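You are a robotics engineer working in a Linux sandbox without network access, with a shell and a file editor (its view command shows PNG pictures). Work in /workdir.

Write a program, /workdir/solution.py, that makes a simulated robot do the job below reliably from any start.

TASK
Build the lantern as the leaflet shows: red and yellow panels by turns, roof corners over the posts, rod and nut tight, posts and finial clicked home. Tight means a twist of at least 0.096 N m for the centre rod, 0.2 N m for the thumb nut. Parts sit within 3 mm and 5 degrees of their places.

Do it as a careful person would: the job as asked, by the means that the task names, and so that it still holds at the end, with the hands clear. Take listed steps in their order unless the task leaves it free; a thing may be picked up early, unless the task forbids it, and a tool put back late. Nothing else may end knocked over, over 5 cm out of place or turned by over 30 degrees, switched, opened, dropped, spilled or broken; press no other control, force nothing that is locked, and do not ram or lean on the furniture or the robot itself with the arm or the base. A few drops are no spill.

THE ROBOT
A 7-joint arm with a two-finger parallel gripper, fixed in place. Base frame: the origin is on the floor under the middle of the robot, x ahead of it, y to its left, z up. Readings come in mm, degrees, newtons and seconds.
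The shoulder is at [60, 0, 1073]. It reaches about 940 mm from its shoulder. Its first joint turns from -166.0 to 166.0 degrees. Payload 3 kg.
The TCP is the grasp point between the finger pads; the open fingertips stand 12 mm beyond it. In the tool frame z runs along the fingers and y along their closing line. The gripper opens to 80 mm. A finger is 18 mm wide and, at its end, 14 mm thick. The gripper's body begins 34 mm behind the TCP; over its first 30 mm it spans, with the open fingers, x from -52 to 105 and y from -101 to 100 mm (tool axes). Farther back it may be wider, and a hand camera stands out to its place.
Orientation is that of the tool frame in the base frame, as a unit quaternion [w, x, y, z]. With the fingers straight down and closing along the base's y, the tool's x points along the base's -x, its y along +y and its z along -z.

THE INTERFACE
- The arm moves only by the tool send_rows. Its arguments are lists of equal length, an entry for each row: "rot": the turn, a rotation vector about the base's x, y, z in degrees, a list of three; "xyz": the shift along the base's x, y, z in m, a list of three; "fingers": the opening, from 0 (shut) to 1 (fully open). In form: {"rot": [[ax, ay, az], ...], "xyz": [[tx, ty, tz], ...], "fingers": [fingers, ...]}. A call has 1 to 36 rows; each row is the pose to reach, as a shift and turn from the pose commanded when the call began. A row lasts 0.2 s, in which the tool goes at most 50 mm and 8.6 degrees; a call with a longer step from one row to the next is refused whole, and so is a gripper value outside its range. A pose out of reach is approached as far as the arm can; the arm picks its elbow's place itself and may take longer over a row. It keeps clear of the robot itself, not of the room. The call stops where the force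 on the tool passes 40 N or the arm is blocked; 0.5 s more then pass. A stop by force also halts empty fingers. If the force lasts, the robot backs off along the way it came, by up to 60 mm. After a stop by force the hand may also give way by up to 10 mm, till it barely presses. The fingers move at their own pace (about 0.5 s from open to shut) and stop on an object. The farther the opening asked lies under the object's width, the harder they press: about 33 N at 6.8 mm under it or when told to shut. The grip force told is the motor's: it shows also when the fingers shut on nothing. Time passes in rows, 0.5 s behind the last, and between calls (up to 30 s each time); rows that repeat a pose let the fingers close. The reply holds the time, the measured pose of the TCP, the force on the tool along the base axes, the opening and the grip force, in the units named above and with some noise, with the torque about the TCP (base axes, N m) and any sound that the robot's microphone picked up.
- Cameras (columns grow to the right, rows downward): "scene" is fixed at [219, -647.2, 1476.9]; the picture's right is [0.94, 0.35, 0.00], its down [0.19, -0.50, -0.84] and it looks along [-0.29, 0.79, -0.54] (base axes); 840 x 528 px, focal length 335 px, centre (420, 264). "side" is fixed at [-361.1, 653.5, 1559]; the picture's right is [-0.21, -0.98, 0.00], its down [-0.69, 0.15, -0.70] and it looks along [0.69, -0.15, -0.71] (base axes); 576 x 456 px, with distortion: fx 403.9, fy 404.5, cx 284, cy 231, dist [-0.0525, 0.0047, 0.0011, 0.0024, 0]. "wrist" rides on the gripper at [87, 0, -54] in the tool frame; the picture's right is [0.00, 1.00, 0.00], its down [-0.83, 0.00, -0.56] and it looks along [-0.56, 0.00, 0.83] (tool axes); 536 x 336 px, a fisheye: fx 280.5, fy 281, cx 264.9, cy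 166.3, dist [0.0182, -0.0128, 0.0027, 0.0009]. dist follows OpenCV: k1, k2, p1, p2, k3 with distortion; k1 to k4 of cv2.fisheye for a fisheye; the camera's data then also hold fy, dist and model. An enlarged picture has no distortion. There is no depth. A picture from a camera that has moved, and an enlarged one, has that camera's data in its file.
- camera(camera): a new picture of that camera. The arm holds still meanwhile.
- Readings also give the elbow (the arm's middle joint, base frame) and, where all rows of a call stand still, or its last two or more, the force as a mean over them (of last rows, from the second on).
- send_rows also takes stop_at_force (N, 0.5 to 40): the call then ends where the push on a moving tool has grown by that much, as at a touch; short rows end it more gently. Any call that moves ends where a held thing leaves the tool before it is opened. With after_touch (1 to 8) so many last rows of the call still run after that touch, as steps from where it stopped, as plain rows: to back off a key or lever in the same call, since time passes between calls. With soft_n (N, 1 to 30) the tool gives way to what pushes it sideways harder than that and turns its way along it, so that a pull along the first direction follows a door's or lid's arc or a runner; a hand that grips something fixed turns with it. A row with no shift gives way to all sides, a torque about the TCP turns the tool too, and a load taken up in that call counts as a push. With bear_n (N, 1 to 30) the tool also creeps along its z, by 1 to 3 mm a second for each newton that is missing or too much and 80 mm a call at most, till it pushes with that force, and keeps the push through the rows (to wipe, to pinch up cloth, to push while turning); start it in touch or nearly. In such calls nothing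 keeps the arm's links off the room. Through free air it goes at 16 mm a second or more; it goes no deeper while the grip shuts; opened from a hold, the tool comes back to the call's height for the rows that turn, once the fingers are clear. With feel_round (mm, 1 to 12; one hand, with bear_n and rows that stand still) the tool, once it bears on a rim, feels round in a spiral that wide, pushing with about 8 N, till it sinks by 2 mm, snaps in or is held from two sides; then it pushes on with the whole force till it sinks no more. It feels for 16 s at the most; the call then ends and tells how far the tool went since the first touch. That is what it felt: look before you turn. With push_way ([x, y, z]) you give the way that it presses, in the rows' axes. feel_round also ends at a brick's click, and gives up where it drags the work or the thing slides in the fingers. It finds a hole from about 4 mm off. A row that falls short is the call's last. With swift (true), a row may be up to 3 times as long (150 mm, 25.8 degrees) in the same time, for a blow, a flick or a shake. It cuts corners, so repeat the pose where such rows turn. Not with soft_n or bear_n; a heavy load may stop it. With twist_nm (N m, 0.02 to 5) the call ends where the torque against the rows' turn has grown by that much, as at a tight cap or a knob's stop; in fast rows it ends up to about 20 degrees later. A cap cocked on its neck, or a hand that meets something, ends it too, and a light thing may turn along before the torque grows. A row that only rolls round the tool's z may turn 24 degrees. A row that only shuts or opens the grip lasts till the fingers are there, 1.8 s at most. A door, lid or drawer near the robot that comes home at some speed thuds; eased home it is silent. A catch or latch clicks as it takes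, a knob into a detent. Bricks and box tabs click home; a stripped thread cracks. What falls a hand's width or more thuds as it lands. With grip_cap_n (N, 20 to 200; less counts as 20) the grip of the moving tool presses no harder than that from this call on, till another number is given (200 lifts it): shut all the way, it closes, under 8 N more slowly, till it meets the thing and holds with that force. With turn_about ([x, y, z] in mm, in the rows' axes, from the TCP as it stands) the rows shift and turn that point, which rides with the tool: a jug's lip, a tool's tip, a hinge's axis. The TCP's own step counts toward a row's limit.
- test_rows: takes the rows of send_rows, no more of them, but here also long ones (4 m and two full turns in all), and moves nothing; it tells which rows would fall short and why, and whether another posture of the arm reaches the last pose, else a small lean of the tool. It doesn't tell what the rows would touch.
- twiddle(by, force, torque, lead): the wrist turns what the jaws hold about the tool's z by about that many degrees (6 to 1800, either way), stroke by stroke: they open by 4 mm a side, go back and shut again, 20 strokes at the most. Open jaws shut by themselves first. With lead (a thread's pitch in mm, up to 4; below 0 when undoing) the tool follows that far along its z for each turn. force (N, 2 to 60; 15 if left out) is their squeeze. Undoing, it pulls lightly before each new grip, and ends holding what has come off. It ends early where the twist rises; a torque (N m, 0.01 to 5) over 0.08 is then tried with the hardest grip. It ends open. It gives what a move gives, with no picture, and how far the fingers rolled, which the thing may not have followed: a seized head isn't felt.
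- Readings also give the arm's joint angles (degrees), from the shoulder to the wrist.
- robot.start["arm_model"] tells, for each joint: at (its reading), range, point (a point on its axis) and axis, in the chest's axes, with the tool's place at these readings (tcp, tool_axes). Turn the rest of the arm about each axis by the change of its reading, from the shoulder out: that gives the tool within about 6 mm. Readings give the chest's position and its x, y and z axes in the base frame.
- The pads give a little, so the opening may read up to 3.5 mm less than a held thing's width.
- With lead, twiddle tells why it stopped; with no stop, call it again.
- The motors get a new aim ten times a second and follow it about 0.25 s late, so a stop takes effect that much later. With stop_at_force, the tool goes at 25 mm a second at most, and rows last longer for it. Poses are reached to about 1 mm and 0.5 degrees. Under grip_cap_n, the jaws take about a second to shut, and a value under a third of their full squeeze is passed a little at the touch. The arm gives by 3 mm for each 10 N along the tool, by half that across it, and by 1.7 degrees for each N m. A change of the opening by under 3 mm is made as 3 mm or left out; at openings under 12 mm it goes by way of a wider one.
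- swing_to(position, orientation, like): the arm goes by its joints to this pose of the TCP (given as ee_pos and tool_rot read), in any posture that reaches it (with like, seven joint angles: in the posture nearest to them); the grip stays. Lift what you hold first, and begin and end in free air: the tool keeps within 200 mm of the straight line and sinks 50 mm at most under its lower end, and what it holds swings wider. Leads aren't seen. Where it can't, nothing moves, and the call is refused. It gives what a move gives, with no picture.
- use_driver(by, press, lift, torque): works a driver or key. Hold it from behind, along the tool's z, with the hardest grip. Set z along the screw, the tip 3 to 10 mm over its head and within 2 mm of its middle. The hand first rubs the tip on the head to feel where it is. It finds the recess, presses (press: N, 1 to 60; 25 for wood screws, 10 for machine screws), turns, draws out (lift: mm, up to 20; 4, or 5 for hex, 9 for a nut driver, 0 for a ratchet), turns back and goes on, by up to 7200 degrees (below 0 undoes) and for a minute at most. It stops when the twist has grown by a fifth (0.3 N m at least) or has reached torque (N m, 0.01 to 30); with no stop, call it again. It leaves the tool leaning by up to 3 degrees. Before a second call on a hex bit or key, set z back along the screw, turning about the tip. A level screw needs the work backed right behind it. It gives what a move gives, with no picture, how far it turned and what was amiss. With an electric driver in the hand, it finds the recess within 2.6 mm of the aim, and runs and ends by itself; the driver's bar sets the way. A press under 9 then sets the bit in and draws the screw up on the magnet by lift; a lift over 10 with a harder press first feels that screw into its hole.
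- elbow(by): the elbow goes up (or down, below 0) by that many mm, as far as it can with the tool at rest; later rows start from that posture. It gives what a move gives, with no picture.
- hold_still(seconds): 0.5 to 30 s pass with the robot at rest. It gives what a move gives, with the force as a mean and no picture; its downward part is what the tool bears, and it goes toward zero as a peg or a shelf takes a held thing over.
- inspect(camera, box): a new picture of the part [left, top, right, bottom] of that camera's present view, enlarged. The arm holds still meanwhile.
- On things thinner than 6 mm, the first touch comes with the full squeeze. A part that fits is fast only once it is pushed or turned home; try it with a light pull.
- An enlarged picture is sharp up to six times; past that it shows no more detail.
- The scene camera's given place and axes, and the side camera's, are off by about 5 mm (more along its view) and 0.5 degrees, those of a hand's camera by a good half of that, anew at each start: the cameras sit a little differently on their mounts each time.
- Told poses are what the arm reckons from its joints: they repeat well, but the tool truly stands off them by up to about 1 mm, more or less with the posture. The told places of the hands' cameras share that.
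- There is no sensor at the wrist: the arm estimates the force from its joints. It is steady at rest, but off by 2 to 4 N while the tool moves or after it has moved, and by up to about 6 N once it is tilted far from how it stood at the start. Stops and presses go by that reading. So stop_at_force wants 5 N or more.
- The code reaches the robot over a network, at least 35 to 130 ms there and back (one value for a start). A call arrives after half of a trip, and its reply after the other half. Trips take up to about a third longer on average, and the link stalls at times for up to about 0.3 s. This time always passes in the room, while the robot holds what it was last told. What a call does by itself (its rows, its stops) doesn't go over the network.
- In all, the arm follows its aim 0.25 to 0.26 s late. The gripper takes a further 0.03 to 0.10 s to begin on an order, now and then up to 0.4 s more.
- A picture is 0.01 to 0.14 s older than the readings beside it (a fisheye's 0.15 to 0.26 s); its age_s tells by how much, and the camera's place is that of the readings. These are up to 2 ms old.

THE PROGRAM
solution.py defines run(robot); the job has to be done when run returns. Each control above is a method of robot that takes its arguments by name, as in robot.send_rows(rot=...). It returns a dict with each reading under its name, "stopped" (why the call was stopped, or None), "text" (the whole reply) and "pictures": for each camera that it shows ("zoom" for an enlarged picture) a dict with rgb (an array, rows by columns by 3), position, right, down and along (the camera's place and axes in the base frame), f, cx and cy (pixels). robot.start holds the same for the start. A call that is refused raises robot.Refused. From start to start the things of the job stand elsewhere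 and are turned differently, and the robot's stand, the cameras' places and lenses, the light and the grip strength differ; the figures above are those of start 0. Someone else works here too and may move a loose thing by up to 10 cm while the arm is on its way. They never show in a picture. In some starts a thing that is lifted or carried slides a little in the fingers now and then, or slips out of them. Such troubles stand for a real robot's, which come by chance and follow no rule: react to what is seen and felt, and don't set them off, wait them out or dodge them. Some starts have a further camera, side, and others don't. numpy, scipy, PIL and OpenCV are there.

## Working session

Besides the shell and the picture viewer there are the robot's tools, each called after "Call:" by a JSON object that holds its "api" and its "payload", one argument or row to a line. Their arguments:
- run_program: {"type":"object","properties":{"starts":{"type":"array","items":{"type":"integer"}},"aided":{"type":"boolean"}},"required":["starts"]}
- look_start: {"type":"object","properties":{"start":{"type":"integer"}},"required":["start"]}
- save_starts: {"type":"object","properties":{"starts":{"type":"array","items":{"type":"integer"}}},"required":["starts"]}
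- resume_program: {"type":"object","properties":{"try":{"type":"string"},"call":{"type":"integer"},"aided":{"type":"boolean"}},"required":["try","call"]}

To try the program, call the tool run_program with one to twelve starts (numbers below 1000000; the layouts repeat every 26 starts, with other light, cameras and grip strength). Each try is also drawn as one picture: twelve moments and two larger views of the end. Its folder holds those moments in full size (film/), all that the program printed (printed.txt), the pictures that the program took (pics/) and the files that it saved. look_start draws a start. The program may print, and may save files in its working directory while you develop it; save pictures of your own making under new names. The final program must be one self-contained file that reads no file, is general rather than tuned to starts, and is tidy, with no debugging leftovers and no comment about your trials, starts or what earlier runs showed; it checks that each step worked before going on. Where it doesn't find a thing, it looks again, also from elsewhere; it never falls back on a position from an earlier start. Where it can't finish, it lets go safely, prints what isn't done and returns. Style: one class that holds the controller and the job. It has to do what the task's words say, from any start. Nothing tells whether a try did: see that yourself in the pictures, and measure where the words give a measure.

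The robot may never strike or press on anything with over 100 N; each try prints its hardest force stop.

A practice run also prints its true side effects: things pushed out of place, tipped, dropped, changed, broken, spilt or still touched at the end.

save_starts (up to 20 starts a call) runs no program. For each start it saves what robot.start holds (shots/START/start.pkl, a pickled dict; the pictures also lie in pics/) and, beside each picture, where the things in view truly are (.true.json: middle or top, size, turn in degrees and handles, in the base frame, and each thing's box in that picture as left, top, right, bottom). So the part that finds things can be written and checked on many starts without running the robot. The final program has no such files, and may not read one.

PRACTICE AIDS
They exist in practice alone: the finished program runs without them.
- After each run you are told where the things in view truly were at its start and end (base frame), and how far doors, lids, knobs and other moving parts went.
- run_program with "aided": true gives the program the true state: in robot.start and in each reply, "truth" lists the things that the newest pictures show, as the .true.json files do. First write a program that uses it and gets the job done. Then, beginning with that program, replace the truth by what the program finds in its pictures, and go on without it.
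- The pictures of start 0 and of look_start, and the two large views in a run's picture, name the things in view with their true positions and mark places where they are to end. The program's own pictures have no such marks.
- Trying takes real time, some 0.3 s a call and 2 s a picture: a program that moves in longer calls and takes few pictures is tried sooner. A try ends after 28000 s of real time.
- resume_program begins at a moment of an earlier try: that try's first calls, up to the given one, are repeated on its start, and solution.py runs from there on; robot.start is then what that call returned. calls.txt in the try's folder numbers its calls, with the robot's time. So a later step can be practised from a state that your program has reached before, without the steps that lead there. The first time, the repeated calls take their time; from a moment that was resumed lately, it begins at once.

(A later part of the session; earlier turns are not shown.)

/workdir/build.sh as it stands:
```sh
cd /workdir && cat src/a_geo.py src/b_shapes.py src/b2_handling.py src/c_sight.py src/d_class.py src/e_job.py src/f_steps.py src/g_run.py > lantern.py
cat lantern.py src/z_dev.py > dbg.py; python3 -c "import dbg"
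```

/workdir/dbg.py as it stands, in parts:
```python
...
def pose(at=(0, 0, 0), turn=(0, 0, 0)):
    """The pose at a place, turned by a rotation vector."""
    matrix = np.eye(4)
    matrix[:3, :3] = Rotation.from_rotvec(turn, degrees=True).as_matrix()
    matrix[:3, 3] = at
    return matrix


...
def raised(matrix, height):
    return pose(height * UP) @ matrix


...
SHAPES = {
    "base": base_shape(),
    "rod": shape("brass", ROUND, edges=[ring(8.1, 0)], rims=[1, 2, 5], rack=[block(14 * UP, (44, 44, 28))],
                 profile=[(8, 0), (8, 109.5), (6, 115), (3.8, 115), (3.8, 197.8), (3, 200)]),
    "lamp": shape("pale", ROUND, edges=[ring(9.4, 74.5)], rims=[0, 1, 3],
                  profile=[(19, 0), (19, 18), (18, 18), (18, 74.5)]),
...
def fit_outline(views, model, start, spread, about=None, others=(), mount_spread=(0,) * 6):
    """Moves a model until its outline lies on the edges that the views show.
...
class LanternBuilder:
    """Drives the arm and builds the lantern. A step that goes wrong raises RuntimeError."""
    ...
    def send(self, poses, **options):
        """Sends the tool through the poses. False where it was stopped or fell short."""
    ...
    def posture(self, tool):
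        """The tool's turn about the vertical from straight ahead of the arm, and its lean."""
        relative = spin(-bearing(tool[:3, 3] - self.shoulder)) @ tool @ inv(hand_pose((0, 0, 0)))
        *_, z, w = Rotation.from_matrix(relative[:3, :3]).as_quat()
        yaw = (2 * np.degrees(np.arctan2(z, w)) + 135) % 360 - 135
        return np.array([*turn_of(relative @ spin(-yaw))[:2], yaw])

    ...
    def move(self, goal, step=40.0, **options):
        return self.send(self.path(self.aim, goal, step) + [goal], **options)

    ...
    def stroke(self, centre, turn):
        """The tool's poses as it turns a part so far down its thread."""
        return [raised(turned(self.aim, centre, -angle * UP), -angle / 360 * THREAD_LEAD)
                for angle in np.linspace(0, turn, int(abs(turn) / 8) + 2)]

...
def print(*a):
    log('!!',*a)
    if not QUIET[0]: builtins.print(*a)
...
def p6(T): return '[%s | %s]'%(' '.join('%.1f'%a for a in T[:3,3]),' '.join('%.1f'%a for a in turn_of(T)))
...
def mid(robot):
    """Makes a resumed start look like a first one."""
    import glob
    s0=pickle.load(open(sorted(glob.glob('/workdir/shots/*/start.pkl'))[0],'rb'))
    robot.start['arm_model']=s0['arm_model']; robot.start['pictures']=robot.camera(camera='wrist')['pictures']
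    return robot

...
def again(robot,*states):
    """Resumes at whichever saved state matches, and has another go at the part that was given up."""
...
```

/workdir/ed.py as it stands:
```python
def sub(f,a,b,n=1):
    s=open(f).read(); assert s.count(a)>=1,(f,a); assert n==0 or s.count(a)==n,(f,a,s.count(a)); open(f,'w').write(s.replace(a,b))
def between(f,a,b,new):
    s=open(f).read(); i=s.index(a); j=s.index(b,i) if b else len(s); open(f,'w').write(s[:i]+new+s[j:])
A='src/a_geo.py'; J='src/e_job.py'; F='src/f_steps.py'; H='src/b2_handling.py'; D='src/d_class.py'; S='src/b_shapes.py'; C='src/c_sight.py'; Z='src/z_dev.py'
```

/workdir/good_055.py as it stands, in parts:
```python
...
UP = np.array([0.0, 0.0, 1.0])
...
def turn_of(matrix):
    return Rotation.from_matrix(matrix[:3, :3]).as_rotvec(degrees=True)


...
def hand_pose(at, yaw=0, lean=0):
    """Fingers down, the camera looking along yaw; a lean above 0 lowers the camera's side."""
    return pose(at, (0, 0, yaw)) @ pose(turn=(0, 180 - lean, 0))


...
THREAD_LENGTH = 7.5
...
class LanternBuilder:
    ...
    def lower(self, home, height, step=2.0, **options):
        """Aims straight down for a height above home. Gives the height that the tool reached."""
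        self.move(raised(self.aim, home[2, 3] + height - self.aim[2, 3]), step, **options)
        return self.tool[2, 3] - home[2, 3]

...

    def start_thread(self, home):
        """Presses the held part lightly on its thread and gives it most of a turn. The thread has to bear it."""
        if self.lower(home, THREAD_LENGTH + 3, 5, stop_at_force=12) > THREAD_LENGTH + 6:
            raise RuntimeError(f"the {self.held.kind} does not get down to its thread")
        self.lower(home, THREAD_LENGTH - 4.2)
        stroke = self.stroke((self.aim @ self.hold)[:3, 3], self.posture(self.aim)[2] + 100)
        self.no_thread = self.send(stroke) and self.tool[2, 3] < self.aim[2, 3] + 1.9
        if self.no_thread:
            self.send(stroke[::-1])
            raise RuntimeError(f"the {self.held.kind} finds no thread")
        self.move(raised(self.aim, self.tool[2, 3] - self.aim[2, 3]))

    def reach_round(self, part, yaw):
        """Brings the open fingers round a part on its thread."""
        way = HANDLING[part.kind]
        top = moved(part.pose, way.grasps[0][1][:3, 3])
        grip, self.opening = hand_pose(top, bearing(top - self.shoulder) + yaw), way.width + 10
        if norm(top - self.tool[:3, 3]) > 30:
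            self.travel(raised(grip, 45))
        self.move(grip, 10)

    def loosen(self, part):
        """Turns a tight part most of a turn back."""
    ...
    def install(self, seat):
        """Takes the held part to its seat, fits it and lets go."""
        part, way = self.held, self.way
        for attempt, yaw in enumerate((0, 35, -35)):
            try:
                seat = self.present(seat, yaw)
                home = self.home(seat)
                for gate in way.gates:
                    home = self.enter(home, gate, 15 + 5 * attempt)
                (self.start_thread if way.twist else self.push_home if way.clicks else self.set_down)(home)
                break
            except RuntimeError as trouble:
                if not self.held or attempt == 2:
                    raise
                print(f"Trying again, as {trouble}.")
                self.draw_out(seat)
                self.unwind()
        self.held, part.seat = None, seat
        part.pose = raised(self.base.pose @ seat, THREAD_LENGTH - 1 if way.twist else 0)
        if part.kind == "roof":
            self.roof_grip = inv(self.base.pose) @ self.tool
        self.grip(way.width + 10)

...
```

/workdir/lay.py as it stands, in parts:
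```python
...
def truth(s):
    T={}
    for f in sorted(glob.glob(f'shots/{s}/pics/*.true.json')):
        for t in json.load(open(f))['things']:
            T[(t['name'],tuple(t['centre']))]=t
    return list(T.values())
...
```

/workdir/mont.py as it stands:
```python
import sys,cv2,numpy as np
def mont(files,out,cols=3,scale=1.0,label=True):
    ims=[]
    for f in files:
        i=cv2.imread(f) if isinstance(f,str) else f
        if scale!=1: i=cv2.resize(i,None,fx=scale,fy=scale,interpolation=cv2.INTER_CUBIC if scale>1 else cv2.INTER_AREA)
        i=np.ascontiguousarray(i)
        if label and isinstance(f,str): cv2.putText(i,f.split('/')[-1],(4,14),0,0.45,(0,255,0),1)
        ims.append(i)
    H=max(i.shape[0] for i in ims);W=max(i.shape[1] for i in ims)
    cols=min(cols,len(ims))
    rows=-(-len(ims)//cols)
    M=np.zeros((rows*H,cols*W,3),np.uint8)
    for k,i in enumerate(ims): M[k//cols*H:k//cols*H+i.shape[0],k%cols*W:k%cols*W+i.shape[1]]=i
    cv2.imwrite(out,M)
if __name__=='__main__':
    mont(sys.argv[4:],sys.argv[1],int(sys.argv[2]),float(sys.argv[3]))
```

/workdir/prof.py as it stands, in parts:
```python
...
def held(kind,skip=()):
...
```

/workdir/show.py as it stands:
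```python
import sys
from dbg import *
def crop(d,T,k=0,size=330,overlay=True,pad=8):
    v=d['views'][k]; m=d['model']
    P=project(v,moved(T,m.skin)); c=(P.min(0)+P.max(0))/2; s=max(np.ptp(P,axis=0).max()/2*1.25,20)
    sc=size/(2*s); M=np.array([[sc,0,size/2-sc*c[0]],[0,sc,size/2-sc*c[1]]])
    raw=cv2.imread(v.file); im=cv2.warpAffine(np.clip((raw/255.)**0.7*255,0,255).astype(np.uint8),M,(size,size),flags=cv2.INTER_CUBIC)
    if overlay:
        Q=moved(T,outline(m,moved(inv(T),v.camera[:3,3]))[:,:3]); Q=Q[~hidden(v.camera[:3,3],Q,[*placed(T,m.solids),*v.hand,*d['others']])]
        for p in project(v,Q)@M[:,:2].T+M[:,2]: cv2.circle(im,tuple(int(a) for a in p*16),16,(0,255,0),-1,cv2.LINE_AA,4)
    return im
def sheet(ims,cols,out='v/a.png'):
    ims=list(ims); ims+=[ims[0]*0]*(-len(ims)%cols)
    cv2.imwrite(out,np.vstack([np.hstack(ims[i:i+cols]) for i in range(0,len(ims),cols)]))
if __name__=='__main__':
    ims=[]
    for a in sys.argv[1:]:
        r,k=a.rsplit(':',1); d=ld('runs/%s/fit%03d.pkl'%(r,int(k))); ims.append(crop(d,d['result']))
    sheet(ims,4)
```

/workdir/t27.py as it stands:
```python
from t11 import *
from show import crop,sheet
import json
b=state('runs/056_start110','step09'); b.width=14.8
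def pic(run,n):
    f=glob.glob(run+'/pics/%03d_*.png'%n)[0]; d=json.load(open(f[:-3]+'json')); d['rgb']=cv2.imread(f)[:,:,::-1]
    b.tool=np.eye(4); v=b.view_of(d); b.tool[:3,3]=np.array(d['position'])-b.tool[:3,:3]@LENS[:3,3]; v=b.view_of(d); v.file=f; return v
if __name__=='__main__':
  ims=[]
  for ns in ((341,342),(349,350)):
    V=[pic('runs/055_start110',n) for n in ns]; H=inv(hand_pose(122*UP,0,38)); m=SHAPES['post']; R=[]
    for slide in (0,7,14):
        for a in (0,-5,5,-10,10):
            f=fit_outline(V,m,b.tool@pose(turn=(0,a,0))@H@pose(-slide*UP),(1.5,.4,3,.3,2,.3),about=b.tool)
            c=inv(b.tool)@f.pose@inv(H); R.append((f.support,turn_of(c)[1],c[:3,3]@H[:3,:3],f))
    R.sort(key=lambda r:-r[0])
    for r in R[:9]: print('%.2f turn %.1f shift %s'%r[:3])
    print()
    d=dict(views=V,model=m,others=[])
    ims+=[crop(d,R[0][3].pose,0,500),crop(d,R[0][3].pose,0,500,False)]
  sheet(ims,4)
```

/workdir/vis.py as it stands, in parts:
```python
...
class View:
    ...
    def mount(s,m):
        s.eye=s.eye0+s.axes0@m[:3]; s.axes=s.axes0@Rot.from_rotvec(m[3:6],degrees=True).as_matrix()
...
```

View /workdir/runs/058_start121/film.png

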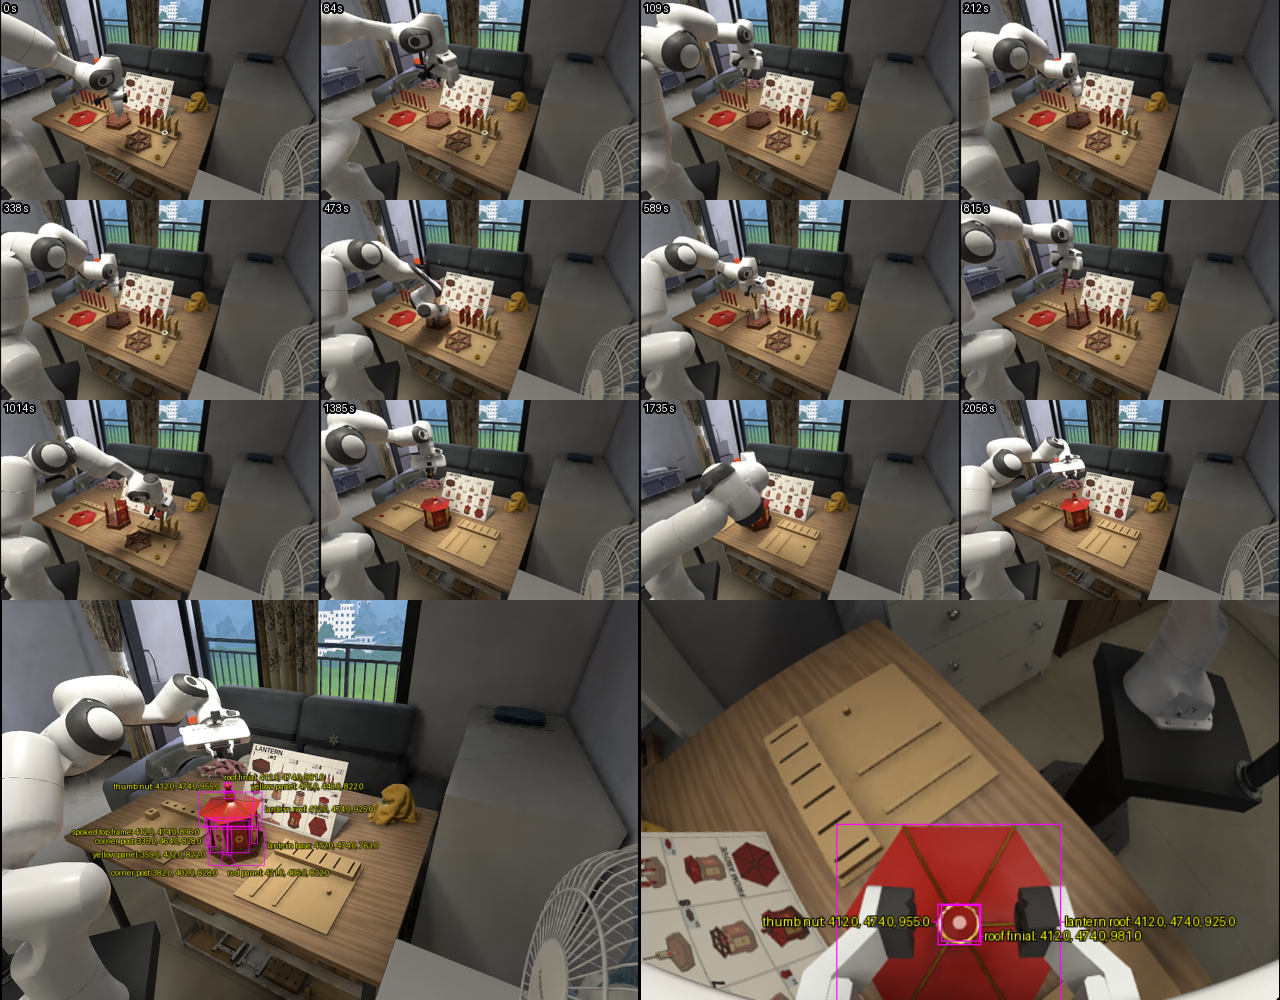

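```bash
cd /workdir && cat > t29.py <<'E'
from t27 import *
b.things=[]; b.racks=[]; b.mount=np.eye(4); b.width=60
P0=pose((413,491,740),(0,0,29)); P1=pose((412,474,740),(0,0,7))
for n in (7,28,49,102,116,135,166,174,201,231,332,362,514,538):
    v=pic('runs/058_start121',n)
    F=[fit_outline([v],SHAPES['base'],pose(P0[:3,3]+s*(P1-P0)[:3,3],(0,0,29-22*t)),(5,5,1,0,0,4)) for s in (0,1) for t in (0,.5,1)]
    f=max(F,key=lambda f:f.support); print(n,'%.2f'%f.support,p6(f.pose))
E
python3 -u t29.py; python3 - <<'E'
import glob,numpy as np,collections
R=collections.defaultdict(list)
for f in sorted(glob.glob('/workdir/runs/0[345]*/truth.txt')):
    L=open(f).readlines()[-1]; T=eval(L.split(' ',1)[1]); B=[t for t in T if t[0]=='lantern base']
    if not B: continue
    for t in T:
        if 'panel' in t[0] and t[1][2]==822: R[t[3]].append(np.hypot(t[1][0]-B[0][1][0],t[1][1]-B[0][1][1])-67.55)
for k in sorted(R): print(k,len(R[k]),'mean |off| %.2f max %.1f'%(np.abs(R[k]).mean(),np.abs(R[k]).max()))
E
```

```text
7 0.98 [414.1 494.0 738.5 | 0.0 0.0 28.4]
28 0.82 [411.7 494.0 740.3 | 0.0 0.0 28.3]
49 0.96 [411.4 488.2 738.3 | 0.0 0.0 28.4]
102 0.99 [408.8 493.8 738.4 | 0.0 0.0 28.6]
116 0.89 [409.6 494.8 738.3 | 0.0 0.0 28.6]
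135 0.96 [407.9 491.2 738.5 | 0.0 0.0 28.5]
166 0.95 [408.9 493.8 738.6 | 0.0 0.0 28.5]
174 0.93 [408.0 493.9 738.2 | 0.0 0.0 28.5]
201 0.95 [409.1 493.7 738.2 | 0.0 0.0 28.5]
231 0.89 [409.3 493.9 738.2 | 0.0 0.0 28.5]
332 0.75 [409.2 493.7 738.8 | 0.0 0.0 28.6]
362 0.82 [409.3 493.8 738.3 | 0.0 0.0 28.6]
514 0.67 [409.2 493.9 738.3 | 0.0 0.0 28.6]
538 0.65 [408.8 494.0 738.9 | 0.0 0.0 28.6]
0 245 mean |off| 0.37 max 1.1
2 4 mean |off| 2.45 max 2.8
3 5 mean |off| 2.91 max 3.5
180 11 mean |off| 0.42 max 0.6
```

```bash
cd /workdir && cat > t29.py <<'E'
from t27 import *
b.things=[]; b.racks=[]; b.mount=np.eye(4); b.width=60
P0=pose((413,491,900.7),(0,0,29)); P1=pose((412,474,900.7),(0,0,7))
for n in (612,615,628,633,651,654,658,722,731,741,780,793):
    v=pic('runs/058_start121',n)
    F=[fit_outline([v],SHAPES['roof'],pose(P0[:3,3]+s*(P1-P0)[:3,3],(0,0,29-22*t)),(5,5,1,0,0,4)) for s in (0,1) for t in (-.5,0,.5,1)]
    f=max(F,key=lambda f:f.support); print(n,'%.2f'%f.support,p6(f.pose))
E
python3 -u t29.py; sed -n 575,735p runs/058_start121/calls.txt | awk '{printf "%s:%s%s ", $1,int($2), ($4=="send_rows"?"":substr($4,1,3))}'; python3 mont.py v/m.png 5 0.6 $(for n in 633 634 651 652 654 658 722 731 740 779; do ls runs/058_start121/pics/${n}_*.png; done)
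```

```text
612 0.89 [410.0 494.0 899.6 | 0.0 0.0 28.8]
615 0.92 [410.0 494.0 899.5 | 0.0 0.0 28.8]
628 0.94 [408.2 492.9 899.0 | 0.0 0.0 28.7]
633 0.86 [410.8 487.0 899.0 | 0.0 0.0 28.8]
651 0.89 [407.4 476.0 899.0 | 0.0 0.0 12.8]
654 0.90 [407.8 475.9 899.0 | 0.0 0.0 12.8]
658 0.84 [411.2 471.8 899.2 | 0.0 0.0 12.8]
722 0.86 [410.5 478.8 899.4 | 0.0 0.0 12.7]
731 0.84 [412.0 477.4 899.4 | 0.0 0.0 3.5]
741 0.80 [411.7 477.7 900.0 | 0.0 0.0 6.8]
780 0.85 [410.3 477.4 899.8 | 0.0 0.0 6.6]
793 0.84 [408.4 476.8 898.9 | 0.0 0.0 6.6]
575:1327tes 576:1329 577:1329ins 578:1330 579:1332 580:1334 581:1336 582:1340 583:1340ins 584:1341ins 585:1343tes 586:1348 587:1349 588:1349ins 589:1349ins 590:1352 591:1354 592:1355 593:1356 594:1357 595:1358 596:1360 597:1361 598:1363 599:1368 600:1370 601:1375 602:1378 603:1380 604:1384 605:1385ins 606:1385cam 607:1397 608:1397ins 609:1397ins 610:1400tes 611:1404 612:1404ins 613:1404ins 614:1408 615:1409 616:1410 617:1411 618:1412 619:1413 620:1415 621:1416 622:1417 623:1418 624:1420 625:1421 626:1422 627:1423 628:1424 629:1425 630:1427 631:1428 632:1429 633:1430 634:1431 635:1432 636:1434 637:1435 638:1436 639:1437 640:1438 641:1439 642:1441 643:1442 644:1443 645:1444 646:1445 647:1446 648:1448 649:1449 650:1450 651:1451 652:1452 653:1453 654:1455 655:1456 656:1457 657:1458 658:1459 659:1460 660:1462 661:1463 662:1464 663:1465 664:1466 665:1467 666:1469 667:1470 668:1472 669:1477 670:1479 671:1480 672:1483 673:1484 674:1488 675:1488ins 676:1489ins 677:1492 678:1495 679:1497 680:1498 681:1499 682:1501 683:1503 684:1503ins 685:1504ins 686:1507 687:1510 688:1512 689:1513 690:1515 691:1516 692:1518 693:1519ins 694:1519ins 695:1526 696:1526 697:1528 698:1592twi 699:1594 700:1599 701:1600 702:1667twi 703:1669 704:1673 705:1735twi 706:1737 707:1742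 708:1743 709:1811twi 710:1813 711:1818 712:1819 713:1883twi 714:1885 715:1890 716:1891 717:1950twi 718:1952 719:1957 720:1976twi 721:1978 722:1982 723:1994twi 724:1997 725:1998 726:1998ins 727:2003 728:2003ins 729:2004ins 730:2008 731:2009ins 732:2012 733:2012ins 734:2016tes 735:2018 
```

View /workdir/v/m.png

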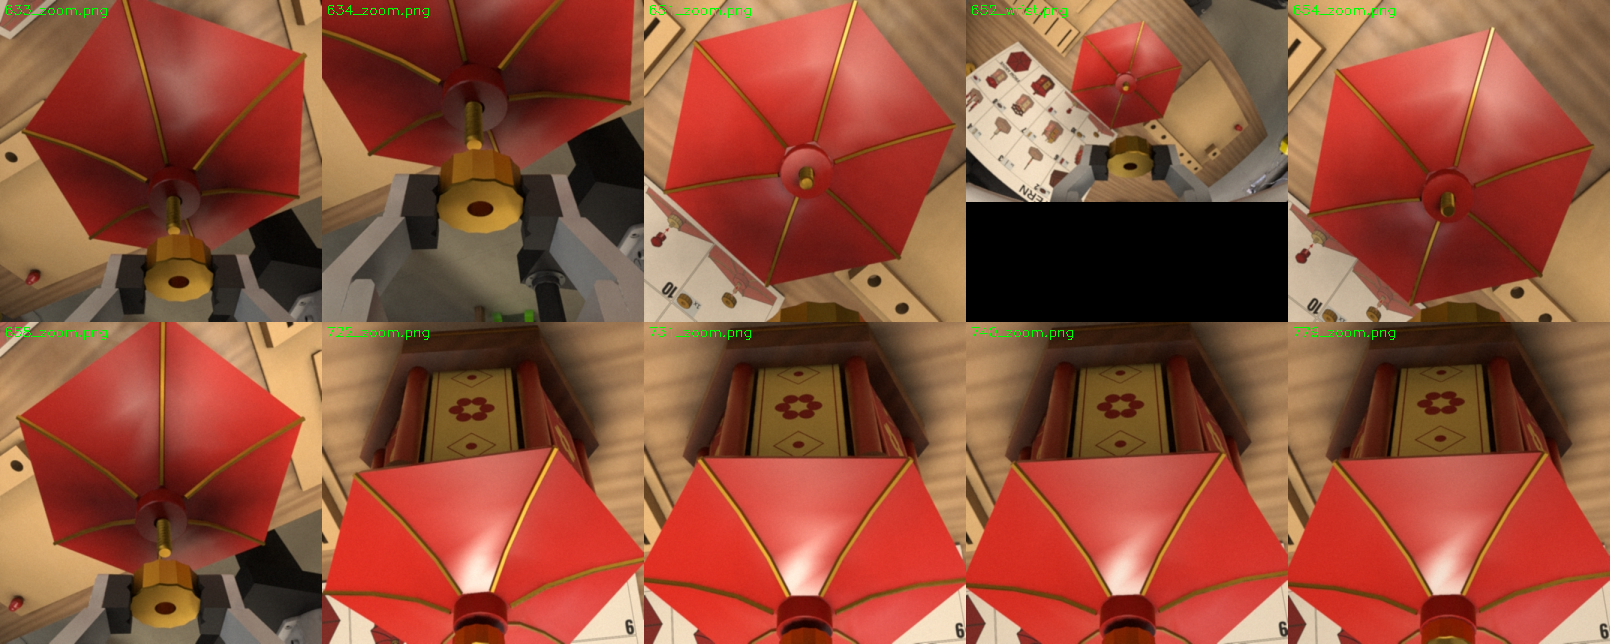

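```bash
cd /workdir && { cat dbg.py; cat <<'E'
def run(robot):
    r0=dict(robot.start); b=LanternBuilder(mid(robot)); b.opening=0
    def show(tag):
        r=b.reply; t=robot.camera(camera='scene')['truth']
        builtins.print(tag,r['ee_pos'],'aimz %.1f'%b.aim[2,3],r['ft_force'],r['torque'],r['gripper_width'],[round(a) for a in r['joint angles']],r.get('stopped'),r.get('heard'),[(x['name'][-4:],x['centre'],x['yaw'],x['tilt']) for x in t if x['name'][-4:] in('base',' nut')])
    show('s'); S=b.stroke(b.aim[:3,3],b.posture(b.aim)[2]+100); builtins.print(len(S),b.posture(b.aim))
    for tag,P in (('f1',S[:21]),('f2',S[21:]),('b1',S[::-1][:21]),('b2',S[::-1][21:])):
        b.send(P); show(tag)
    b.move(raised(b.aim,40.7),10); show('up')
E
} > solution.py
```

```text
(no output)
```

Call:
{"api": "resume_program", "payload": {
  "try": "058_start121",
  "call": 598,
  "aided": true
}}

```text
start 121: the program ran to its end; ended at 1382 s after 12 calls; force stops 0; side effects: nl nut is still touched; picture: runs/059_start121/film.png
truly, at the start (base frame, mm): lantern base middle [413.0, 491.0, 763.0], turned 29.0 degrees; red panel middle [569.0, 392.0, 814.0], turned -135.0 degrees; yellow panel middle [675.0, 286.0, 814.0], turned -135.0 degrees; red panel middle [605.0, 357.0, 814.0], turned -135.0 degrees; yellow panel middle [711.0, 251.0, 814.0], turned -135.0 degrees; red panel middle [640.0, 322.0, 814.0], turned -135.0 degrees; yellow panel middle [746.0, 216.0, 814.0], turned -135.0 degrees; tube lamp middle [663.0, 192.0, 785.0], turned 132.0 degrees; spoked top frame middle [509.0, 240.0, 760.0], turned -45.0 degrees; lantern roof middle [165.0, 604.0, 772.0], turned -46.0 degrees; centre rod middle [106.0, 761.0, 848.0], turned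 44.0 degrees; thumb nut middle [583.0, 88.0, 754.0], turned 45.0 degrees; roof finial middle [15.0, 676.0, 759.0], turned 155.0 degrees; corner post middle [160.0, 827.0, 820.0], turned 44.0 degrees; corner post middle [195.0, 791.0, 820.0], turned 44.0 degrees; corner post middle [229.0, 755.0, 820.0], turned 44.0 degrees
truly, at the end (base frame, mm): lantern base middle [413.0, 489.0, 803.0], turned 29.0 degrees; red panel middle [450.0, 549.0, 862.0], turned -31.0 degrees; yellow panel middle [481.0, 487.0, 862.0], turned -91.0 degrees; red panel middle [445.0, 429.0, 862.0], turned -152.0 degrees; yellow panel middle [380.0, 549.0, 862.0], turned -151.0 degrees; red panel middle [346.0, 491.0, 862.0], turned -92.0 degrees; yellow panel middle [380.0, 433.0, 862.0], turned -31.0 degrees; tube lamp middle [413.0, 489.0, 851.0], turned 176.0 degrees; spoked top frame middle [413.0, 489.0, 936.0], turned -31.0 degrees; lantern roof middle [413.0, 489.0, 965.0], turned -91.0 degrees; centre rod middle [413.0, 489.0, 914.0], turned 117.0 degrees; thumb nut middle [413.0, 490.0, 1003.0], turned -143.0 degrees; roof finial middle [15.0, 674.0, 759.0], turned -153.0 degrees; corner post middle [345.0, 452.0, 868.0], turned -4.0 degrees; corner post middle [412.0, 411.0, 868.0], turned 11.0 degrees; corner post middle [347.0, 530.0, 868.0], turned 41.0 degrees
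s [413.4, 491.1, 969.7] aimz 969.7 [-1.5, 4.8, 0.5] [0.09, -0.08, 0.2] 27.2 [71, 17, -17, 113, 6, 51, -144] None None [('base', [413.0, 491.0, 763.0], 29.0, 0), (' nut', [413.0, 491.0, 963.0], -143.0, 0)]
32 [ -0.5   -0.06 140.15]
f1 [412.4, 490.7, 969.5] aimz 969.2 [-5.7, 0.7, 1.6] [0.23, -0.15, 0.04] 27.2 [88, 20, -36, 112, 15, 53, 5] None None [('base', [413.0, 491.0, 763.0], 29.0, 0), (' nut', [413.0, 491.0, 962.0], 62.0, 0)]
f2 [412.4, 491.4, 969.1] aimz 968.9 [-4.3, 3.7, 0.1] [0.05, -0.16, -0.06] 27.2 [101, 24, -50, 113, 24, 54, 84] None None [('base', [413.0, 491.0, 763.0], 29.0, 0), (' nut', [413.0, 491.0, 962.0], -23.0, 0)]
b1 [413.4, 490.1, 969.5] aimz 969.4 [-4.4, -0.9, 1.0] [0.2, -0.1, -0.02] 27.2 [80, 18, -27, 112, 10, 52, -62] None None [('base', [413.0, 491.0, 763.0], 29.0, 0), (' nut', [413.0, 491.0, 963.0], 132.0, 0)]
b2 [413.5, 490.9, 969.9] aimz 969.7 [-1.8, 4.2, -0.1] [0.1, -0.2, -0.01] 27.2 [69, 16, -15, 113, 5, 51, -144] None None [('base', [413.0, 491.0, 763.0], 29.0, 0), (' nut', [413.0, 491.0, 963.0], -143.0, 0)]
up [414.0, 489.8, 1009.6] aimz 1010.4 [-0.3, -0.7, -17.3] [0.16, -0.07, -0.08] 27.2 [68, 14, -15, 111, 4, 56, -142] None None [('base', [413.0, 489.0, 803.0], 29.0, 0), (' nut', [413.0, 490.0, 1003.0], -143.0, 0)]
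```

```bash
cd /workdir && cp solution.py probe.py && cp good_058.py solution.py
```

```text
(no output)
```

```bash
cd /workdir && python3 - <<'E'
from ed import *
between(F,'    def start_thread','    def reach_round','''    def start_thread(self, home):
        """Presses the held part lightly on its thread and gives it most of a turn. The thread then has to
        bear it, or else to hold it against a light pull."""
        if self.lower(home, THREAD_LENGTH + 3, 5, stop_at_force=12) > THREAD_LENGTH + 6:
            raise RuntimeError(f"the {self.held.kind} does not get down to its thread")
        self.lower(home, THREAD_LENGTH - 4.2)
        stroke = self.stroke((self.aim @ self.hold)[:3, 3], self.posture(self.aim)[2] + 100)
        sunk = self.send(stroke) and self.tool[2, 3] < self.aim[2, 3] + 1.9
        self.move(raised(self.aim, self.tool[2, 3] - self.aim[2, 3]))
        self.no_thread = sunk and not self.holds_fast()
        if self.no_thread:
            raise RuntimeError(f"the {self.held.kind} finds no thread")

    def holds_fast(self):
        """Pulls lightly at the held part. Where it stays in the lantern, the pull is eased again."""
        start = self.aim
        comes = self.move(raised(start, 10), 1, stop_at_force=9)
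        if not comes:
            self.move(start, 2)
        return not comes

''')
sub(F,'''                if not self.held or attempt == 2:
                    raise
                print(f"Trying again, as {trouble}.")
''','''                if not self.held or attempt == 2:
                    raise
                print(f"Trying again, as {trouble}.")
''')
E
bash build.sh; cat > t30.py <<'E'
from t27 import *
import good_055 as OLD
b.things=[]; b.racks=[]; b.mount=np.eye(4); H0=inv(hand_pose(13.5*UP)); m=SHAPES['nut']; ims=[]
for n in (629,634,655,659):
    b.width=27.2; V=[pic('runs/058_start121',n)]; R=[]
    for slide in (0,4,8):
        for a in (0,-5,5,-10,10):
            f=fit_outline(V,m,b.tool@pose(turn=(0,a,0))@H0@pose(-slide*UP),(1.5,.4,3,.3,2,.3),about=b.tool)
            H=inv(b.tool)@f.pose; R.append((f.support,turn_of(H@inv(H0))[1],(H-H0)[:3,3].round(1),f))
    print(n,'first %.2f %.1f %s'%R[0][:3]); R.sort(key=lambda r:-r[0])
    print('   ',*['%.2f %.1f %s;'%r[:3] for r in R[:6]])
    d=dict(views=V,model=m,others=[]); ims+=[crop(d,R[0][3].pose,0,330)]
sheet(ims,4)
E
python3 -u t30.py
```

```text
629 first 0.33 0.5 [0.2 0.  0.7]
    0.33 9.9 [ 1.6 -0.  -1.4]; 0.33 10.1 [ 1.8 -0.1 -1.5]; 0.33 0.5 [0.2 0.  0.7]; 0.31 0.1 [-0.6  0.2  1.2]; 0.29 4.8 [1.4 0.  5.9]; 0.29 -9.2 [-3.3 -0.1  2.8];
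634 first 0.24 0.1 [0.7 0.2 3.4]
    0.37 4.6 [2.  0.2 4.2]; 0.36 5.2 [2.3 0.1 4.2]; 0.33 10.0 [3.6 0.  7.5]; 0.31 10.0 [3.2 0.  4. ]; 0.30 -5.2 [-1.8 -0.2  8.5]; 0.29 -0.1 [-0.8  0.1  5.4];
655 first 0.28 -0.4 [-0.2 -0.1  0.2]
    0.33 -10.5 [-2.2  0.   1.3]; 0.30 -5.1 [-2.   0.   3.4]; 0.30 9.7 [ 2.7 -0.   1.4]; 0.29 10.6 [ 3.  -0.1  3.9]; 0.29 4.9 [1.5 0.2 6.4]; 0.28 4.9 [1.2 0.2 2.7];
659 first 0.21 -0.2 [ 0.1 -0.   1.7]
    0.35 4.4 [1.8 0.1 8.4]; 0.33 4.3 [ 1.1 -0.3 -0.3]; 0.32 9.9 [3.9 0.  7.9]; 0.32 10.3 [2.9 0.1 3.9]; 0.32 -9.7 [-4.6 -0.1  4.1]; 0.31 -9.8 [-3.3 -0.1  3.1];
```

View /workdir/v/a.png

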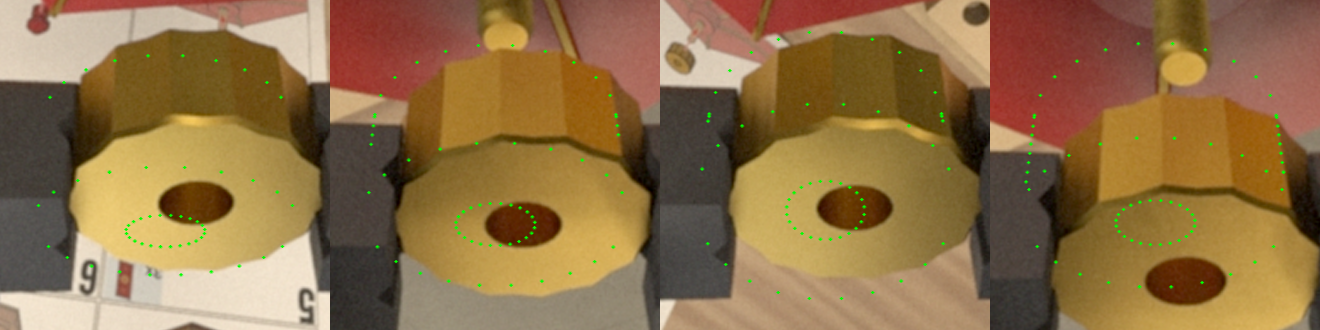

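```bash
cd /workdir && python3 - <<'E'
from ed import *
sub('t30.py','for n in (629','''b.width=27.2
for _ in range(3):
    f=fit_outline([pic('runs/058_start121',629)],m,b.tool@H0,(.1,.1,.1,0,0,0),mount_spread=(2.5,2.5,2.5,.3,.3,.3)); b.mount=b.mount@f.mount
print(f.support,p6(b.mount))
for n in (629''')
E
python3 -u t30.py; { cat dbg.py; cat <<'E'
def run(robot):
    b=LanternBuilder(mid(robot)); b.opening=0
    def show(tag):
        r=b.reply; t=robot.camera(camera='scene')['truth']
        builtins.print(tag,r['ee_pos'],'aimz %.1f'%b.aim[2,3],r['ft_force'],(r.get('stopped') or '')[:30],r.get('heard'),[(x['name'][-4:],x['centre'],x['yaw'],x['tilt']) for x in t if x['name'][-4:] in('base',' nut')])
    send=b.send
    def sent(*a,**k):
        r=send(*a,**k); show(len(a[0])); return r
    b.send=sent
    S=b.stroke(b.aim[:3,3],b.posture(b.aim)[2]+100); b.send(S); builtins.print('fast',b.holds_fast())
    b.move(raised(b.aim,-3),2); b.move(raised(b.aim,3),2)
    b.send(S[::-1]); b.send(b.stroke(b.aim[:3,3],-18)); builtins.print('fast',b.holds_fast())
E
} > solution.py
```

```text
0.7667600476187032 [-3.4 0.0 -3.5 | -0.0 0.0 0.1]
629 first 0.76 -0.3 [-0.1 -0.   0. ]
    0.78 -0.5 [-0.4  0.   0.2]; 0.77 -0.5 [-0.6  0.   0.4]; 0.76 -0.3 [-0.1 -0.   0. ]; 0.71 2.9 [0.5 0.  0.1]; 0.69 3.1 [ 1.3 -0.  -0.4]; 0.69 -2.7 [-1.2  0.1  0.5];
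634 first 0.79 -0.3 [ 0.3 -0.1  2.9]
    0.79 -0.3 [ 0.3 -0.1  2.9]; 0.76 -0.4 [ 0.  -0.1  3.1]; 0.75 -0.6 [-0.5 -0.1  3.4]; 0.67 3.5 [ 0.9 -0.   3. ]; 0.65 3.6 [ 1.2 -0.1  2.8]; 0.64 -2.5 [-0.7 -0.1  3.5];
655 first 0.79 -1.2 [-0.3 -0.1  0.2]
    0.79 -1.3 [-0.5 -0.1  0.4]; 0.79 -3.3 [-1.7 -0.   1. ]; 0.79 -1.2 [-0.3 -0.1  0.2]; 0.77 -2.9 [-1.1 -0.   0.6]; 0.75 -1.4 [-0.9 -0.   0.6]; 0.69 -3.6 [-2.2  0.   1.3];
659 first 0.71 -0.8 [-0.3 -0.1  0.3]
    0.82 -2.7 [-1.  -0.1  0.5]; 0.81 -3.1 [-1.8 -0.   1. ]; 0.76 -1.1 [-0.8 -0.1  0.6]; 0.75 -0.9 [-0.5 -0.1  0.4]; 0.72 -3.6 [-2.4 -0.   1.4]; 0.71 -0.8 [-0.3 -0.1  0.3];
```

Call:
{"api": "resume_program", "payload": {
  "try": "058_start121",
  "call": 598,
  "aided": true
}}

```text
start 121: the program ran to its end; ended at 1390 s after 19 calls; force stops 0; side effects: nl nut is still touched; picture: runs/060_start121/film.png
truly, at the start (base frame, mm): lantern base middle [413.0, 491.0, 763.0], turned 29.0 degrees; red panel middle [569.0, 392.0, 814.0], turned -135.0 degrees; yellow panel middle [675.0, 286.0, 814.0], turned -135.0 degrees; red panel middle [605.0, 357.0, 814.0], turned -135.0 degrees; yellow panel middle [711.0, 251.0, 814.0], turned -135.0 degrees; red panel middle [640.0, 322.0, 814.0], turned -135.0 degrees; yellow panel middle [746.0, 216.0, 814.0], turned -135.0 degrees; tube lamp middle [663.0, 192.0, 785.0], turned 132.0 degrees; spoked top frame middle [509.0, 240.0, 760.0], turned -45.0 degrees; lantern roof middle [165.0, 604.0, 772.0], turned -46.0 degrees; centre rod middle [106.0, 761.0, 848.0], turned 44.0 degrees; thumb nut middle [583.0, 88.0, 754.0], turned 45.0 degrees; roof finial middle [15.0, 676.0, 759.0], turned 155.0 degrees; corner post middle [160.0,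 827.0, 820.0], turned 44.0 degrees; corner post middle [195.0, 791.0, 820.0], turned 44.0 degrees; corner post middle [229.0, 755.0, 820.0], turned 44.0 degrees
truly, at the end (base frame, mm): lantern base middle [413.0, 491.0, 763.0], turned 29.0 degrees; red panel middle [445.0, 431.0, 822.0], turned -151.0 degrees; yellow panel middle [380.0, 550.0, 822.0], turned -151.0 degrees; red panel middle [345.0, 493.0, 822.0], turned -91.0 degrees; yellow panel middle [378.0, 432.0, 822.0], turned -31.0 degrees; spoked top frame middle [413.0, 491.0, 896.0], turned -32.0 degrees; lantern roof middle [414.0, 491.0, 925.0], turned -90.0 degrees; centre rod middle [413.0, 491.0, 874.0], turned 117.0 degrees; thumb nut middle [414.0, 490.0, 972.0], turned -125.0 degrees; roof finial middle [15.0, 674.0, 759.0], turned -153.0 degrees; corner post middle [345.0, 453.0, 828.0], turned -3.0 degrees; corner post middle [411.0, 413.0, 828.0], turned 11.0 degrees; corner post middle [346.0, 531.0, 828.0], turned 41.0 degrees; corner post middle [480.0, 451.0, 828.0], turned 59.0 degrees; corner post middle [414.0, 569.0, 828.0], turned 15.0 degrees; lantern leaflet middle [652.0, 600.0, 873.0], turned -45.0 degrees
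32 [412.8, 491.4, 971.9] aimz 971.7 [-6.0, 2.2, 6.7]  None [('base', [413.0, 491.0, 763.0], 29.0, 0), (' nut', [413.0, 491.0, 962.0], -23.0, 0)]
12 [412.7, 491.4, 971.9] aimz 971.9 [-3.4, 0.9, -0.4] stopped in row 9: the force on None [('base', [413.0, 491.0, 763.0], 29.0, 0), (' nut', [413.0, 491.0, 962.0], -23.0, 0)]
2 [412.7, 491.3, 971.9] aimz 971.7 [-4.4, 3.0, 0.1]  None [('base', [413.0, 491.0, 763.0], 29.0, 0), (' nut', [413.0, 491.0, 962.0], -23.0, 0)]
fast True
3 [412.8, 491.3, 971.9] aimz 968.7 [-5.4, 1.9, 6.5]  None [('base', [413.0, 491.0, 763.0], 29.0, 0), (' nut', [413.0, 491.0, 962.0], -23.0, 0)]
3 [412.8, 491.2, 971.9] aimz 971.7 [-4.5, 3.1, 0.0]  None [('base', [413.0, 491.0, 763.0], 29.0, 0), (' nut', [413.0, 491.0, 962.0], -23.0, 0)]
32 [413.3, 490.8, 972.6] aimz 972.5 [-2.2, 3.6, 0.7]  None [('base', [413.0, 491.0, 763.0], 29.0, 0), (' nut', [413.0, 490.0, 963.0], -143.0, 0)]
4 [413.5, 490.5, 972.6] aimz 972.6 [-2.7, 4.0, -0.1]  None [('base', [413.0, 491.0, 763.0], 29.0, 0), (' nut', [413.0, 490.0, 963.0], -125.0, 0)]
12 [413.7, 490.5, 981.7] aimz 982.6 [-2.2, 3.1, -1.7]  None [('base', [413.0, 491.0, 763.0], 29.0, 0), (' nut', [414.0, 490.0, 972.0], -125.0, 0)]
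fast False
```

```bash
cd /workdir && cp solution.py probe.py && cp good_058.py solution.py; grep -h "twist" runs/056_start112/log.txt | head -3 | cut -c1-200; for r in 056_start110 056_start112 056_start107 056_start102; do W=170 ./lg $r 17 | grep "held\|lows\|lantern" | head -5 | cut -c1-140; done
```

```text
   #60 twiddle {'by': 1800, 'force': 30, 'torque': 0.07, 'lead': 1.25}: fingers rolled: 809.0 / strokes: 7 / stopped: the twist at the wrist rose to the torque asked for
   #79 twiddle {'by': 150, 'force': 30, 'torque': 0.1104, 'lead': 1.25}: fingers rolled: 2.0 / strokes: 2 / stopped: the twist at the wrist rose to the torque asked for
   #82 twiddle {'by': 150, 'force': 30, 'torque': 0.1104, 'lead': 1.25}: fingers rolled: 2.0 / strokes: 2 / stopped: the twist at the wrist rose to the torque asked for
 fit115 #572 lantern q=0.82 seen 0.61 d [1.6 0.4 -0.3 | 0 0 0.1] true-fit [-1.2 -0.2 -0.5] tilt 0/0.0 yaw 142
 fit116 #573 nut held q=0.73 seen 0.87 d [-1.5 0.4 1.4 | -0.1 -0.8 0] foot [-1.7 0.4 1.4] first 0.68 true-fit [-0.2 -0.9 0.5] tilt 15/14.3 y
 fit117 #577 lantern q=0.84 seen 0.54 d [-0.4 0.1 0.1 | 0 0 0] true-fit [-0.9 -0.3 -0.5] tilt 0/0.0 yaw 142
 fit118 #578 nut held q=0.78 seen 0.85 d [0.5 0 -0.3 | 0 -0.1 0] foot [ 0.4 -0. -0.3] first 0.78 true-fit [ 1.2 0. -0.2] tilt 1/0.1 yaw 153
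 fit119 #600 lantern q=0.84 seen 0.14 d [-1.3 -0.2 0 | 0 0 -0.2] true-fit [ 0.4 -0.1 -0.6] tilt 0/0.0 yaw 142
 fit119 #608 lantern q=0.86 seen 0.61 d [0.5 0.7 0.2 | 0 0 0.7] true-fit [-0. -1. -0.8] tilt 0/0.0 yaw -154
 fit120 #609 nut held q=0.84 seen 0.87 d [-1.3 0.1 0.9 | 0 -2.2 0] foot [-1.8 0.1 0.9] first 0.76 true-fit [-0.5 -0.8 1.2] tilt 15/12.8 yaw 
 fit121 #613 lantern q=0.84 seen 0.54 d [-0.2 -0.3 -0.1 | 0 0 0] true-fit [ 0.2 -0.8 -0.8] tilt 0/0.0 yaw -154
 fit122 #614 nut held q=0.82 seen 0.87 d [0.2 0 -0.2 | 0 0.9 0] foot [ 0.4 -0. -0.2] first 0.82 true-fit [1.2 1. 0.2] tilt 2/0.9 yaw 23
 fit123 #630 lantern q=0.90 seen 0.13 d [-0.4 -0.3 -0.1 | 0 0 -0.7] true-fit [ 0.6 -0.5 -0.6] tilt 0/0.0 yaw -154
 fit120 #571 lantern q=0.81 seen 0.61 d [0.3 0.9 -0.1 | 0 0 0] true-fit [-1. 0.9 0.3] tilt 0/0.0 yaw -156
 fit121 #572 nut held q=0.86 seen 0.64 d [-0.9 0.4 -0.2 | 0 -2.5 0] foot [-1.5 0.4 -0.2] first 0.84 true-fit [ 0. -0.2 1.7] tilt 15/12.4 yaw
 fit122 #576 lantern q=0.82 seen 0.52 d [0 0.3 0 | 0 0 0] true-fit [-1. 0.7 0.2] tilt 0/0.0 yaw -156
 fit123 #577 nut held q=0.88 seen 0.73 d [0.2 0.1 -0.1 | 0 0.8 0] foot [ 0.4 0. -0.1] first 0.88 true-fit [0.9 1. 1.8] tilt 3/0.9 yaw -148
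 fit124 #632 lantern q=0.85 seen 0.14 d [0.1 -1.2 -0.1 | 0 0 -0.1] true-fit [-1. 1.9 0.4] tilt 0/0.0 yaw -156
 fit210 #926 lantern q=0.83 seen 0.62 d [-0.5 0.5 -0.2 | 0 0 -0.2] true-fit [ 1.2 -0.9 -1.3] tilt 0/0.0 yaw -153
 fit211 #927 nut held q=0.75 seen 0.77 d [-0.8 0.2 -0.2 | 0 -0.7 0] foot [-1. 0.2 -0.2] first 0.71 true-fit [ 0. -0.2 -0.2] tilt 15/14.1 yaw
 fit212 #931 lantern q=0.80 seen 0.52 d [0.5 -0.5 -0.2 | 0 0 0] true-fit [ 0.7 -0.4 -1.1] tilt 0/0.0 yaw -153
 fit213 #932 nut held q=0.80 seen 0.79 d [-0.5 0.1 0.3 | 0 -0.4 0] foot [-0.6 0.1 0.3] first 0.74 true-fit [ 0.9 0.2 -0.5] tilt 1/0.6 yaw -1
 fit214 #945 lantern q=0.83 seen 0.14 d [0 -0.3 -0.1 | 0 0 0.2] true-fit [ 0.7 -0.1 -1. ] tilt 0/0.0 yaw -153
```

```bash
cd /workdir && bash build.sh && awk 'length>120' lantern.py | wc -l && diff good_058.py lantern.py; timeout 500 python3 -u mock.py 3 | tail -20
```

```text
0
1553c1553,1554
<         """Presses the held part lightly on its thread and gives it most of a turn. The thread has to bear it."""
---
>         """Presses the held part lightly on its thread and gives it most of a turn. The thread then has to
>         bear it, or else to hold it against a light pull."""
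1558c1559,1561
<         self.no_thread = self.send(stroke) and self.tool[2, 3] < self.aim[2, 3] + 1.9
---
>         sunk = self.send(stroke) and self.tool[2, 3] < self.aim[2, 3] + 1.9
>         self.move(raised(self.aim, self.tool[2, 3] - self.aim[2, 3]))
>         self.no_thread = sunk and not self.holds_fast()
1560d1562
<             self.send(stroke[::-1])
1562c1564,1571
<         self.move(raised(self.aim, self.tool[2, 3] - self.aim[2, 3]))
---
> 
>     def holds_fast(self):
>         """Pulls lightly at the held part. Where it stays in the lantern, the pull is eased again."""
>         start = self.aim
>         comes = self.move(raised(start, 10), 1, stop_at_force=9)
>         if not comes:
>             self.move(start, 2)
>         return not comes
Trying again, as the roof has turned with the nut.
3 {'stretch': (714, 'yellow panel'), '-stretch': (-342, 'lamp'), '-rad': (-379, 'lamp'), 'yaw': (180, 'nut'), '-yaw': (100, 'rod'), '-room': (-1, 'post', ['fill', 'install', 'push_home', 'lower', 'lower', 'move', 'send', 'send'], array([ 0.,  0., -3.]))} {} 21s
```

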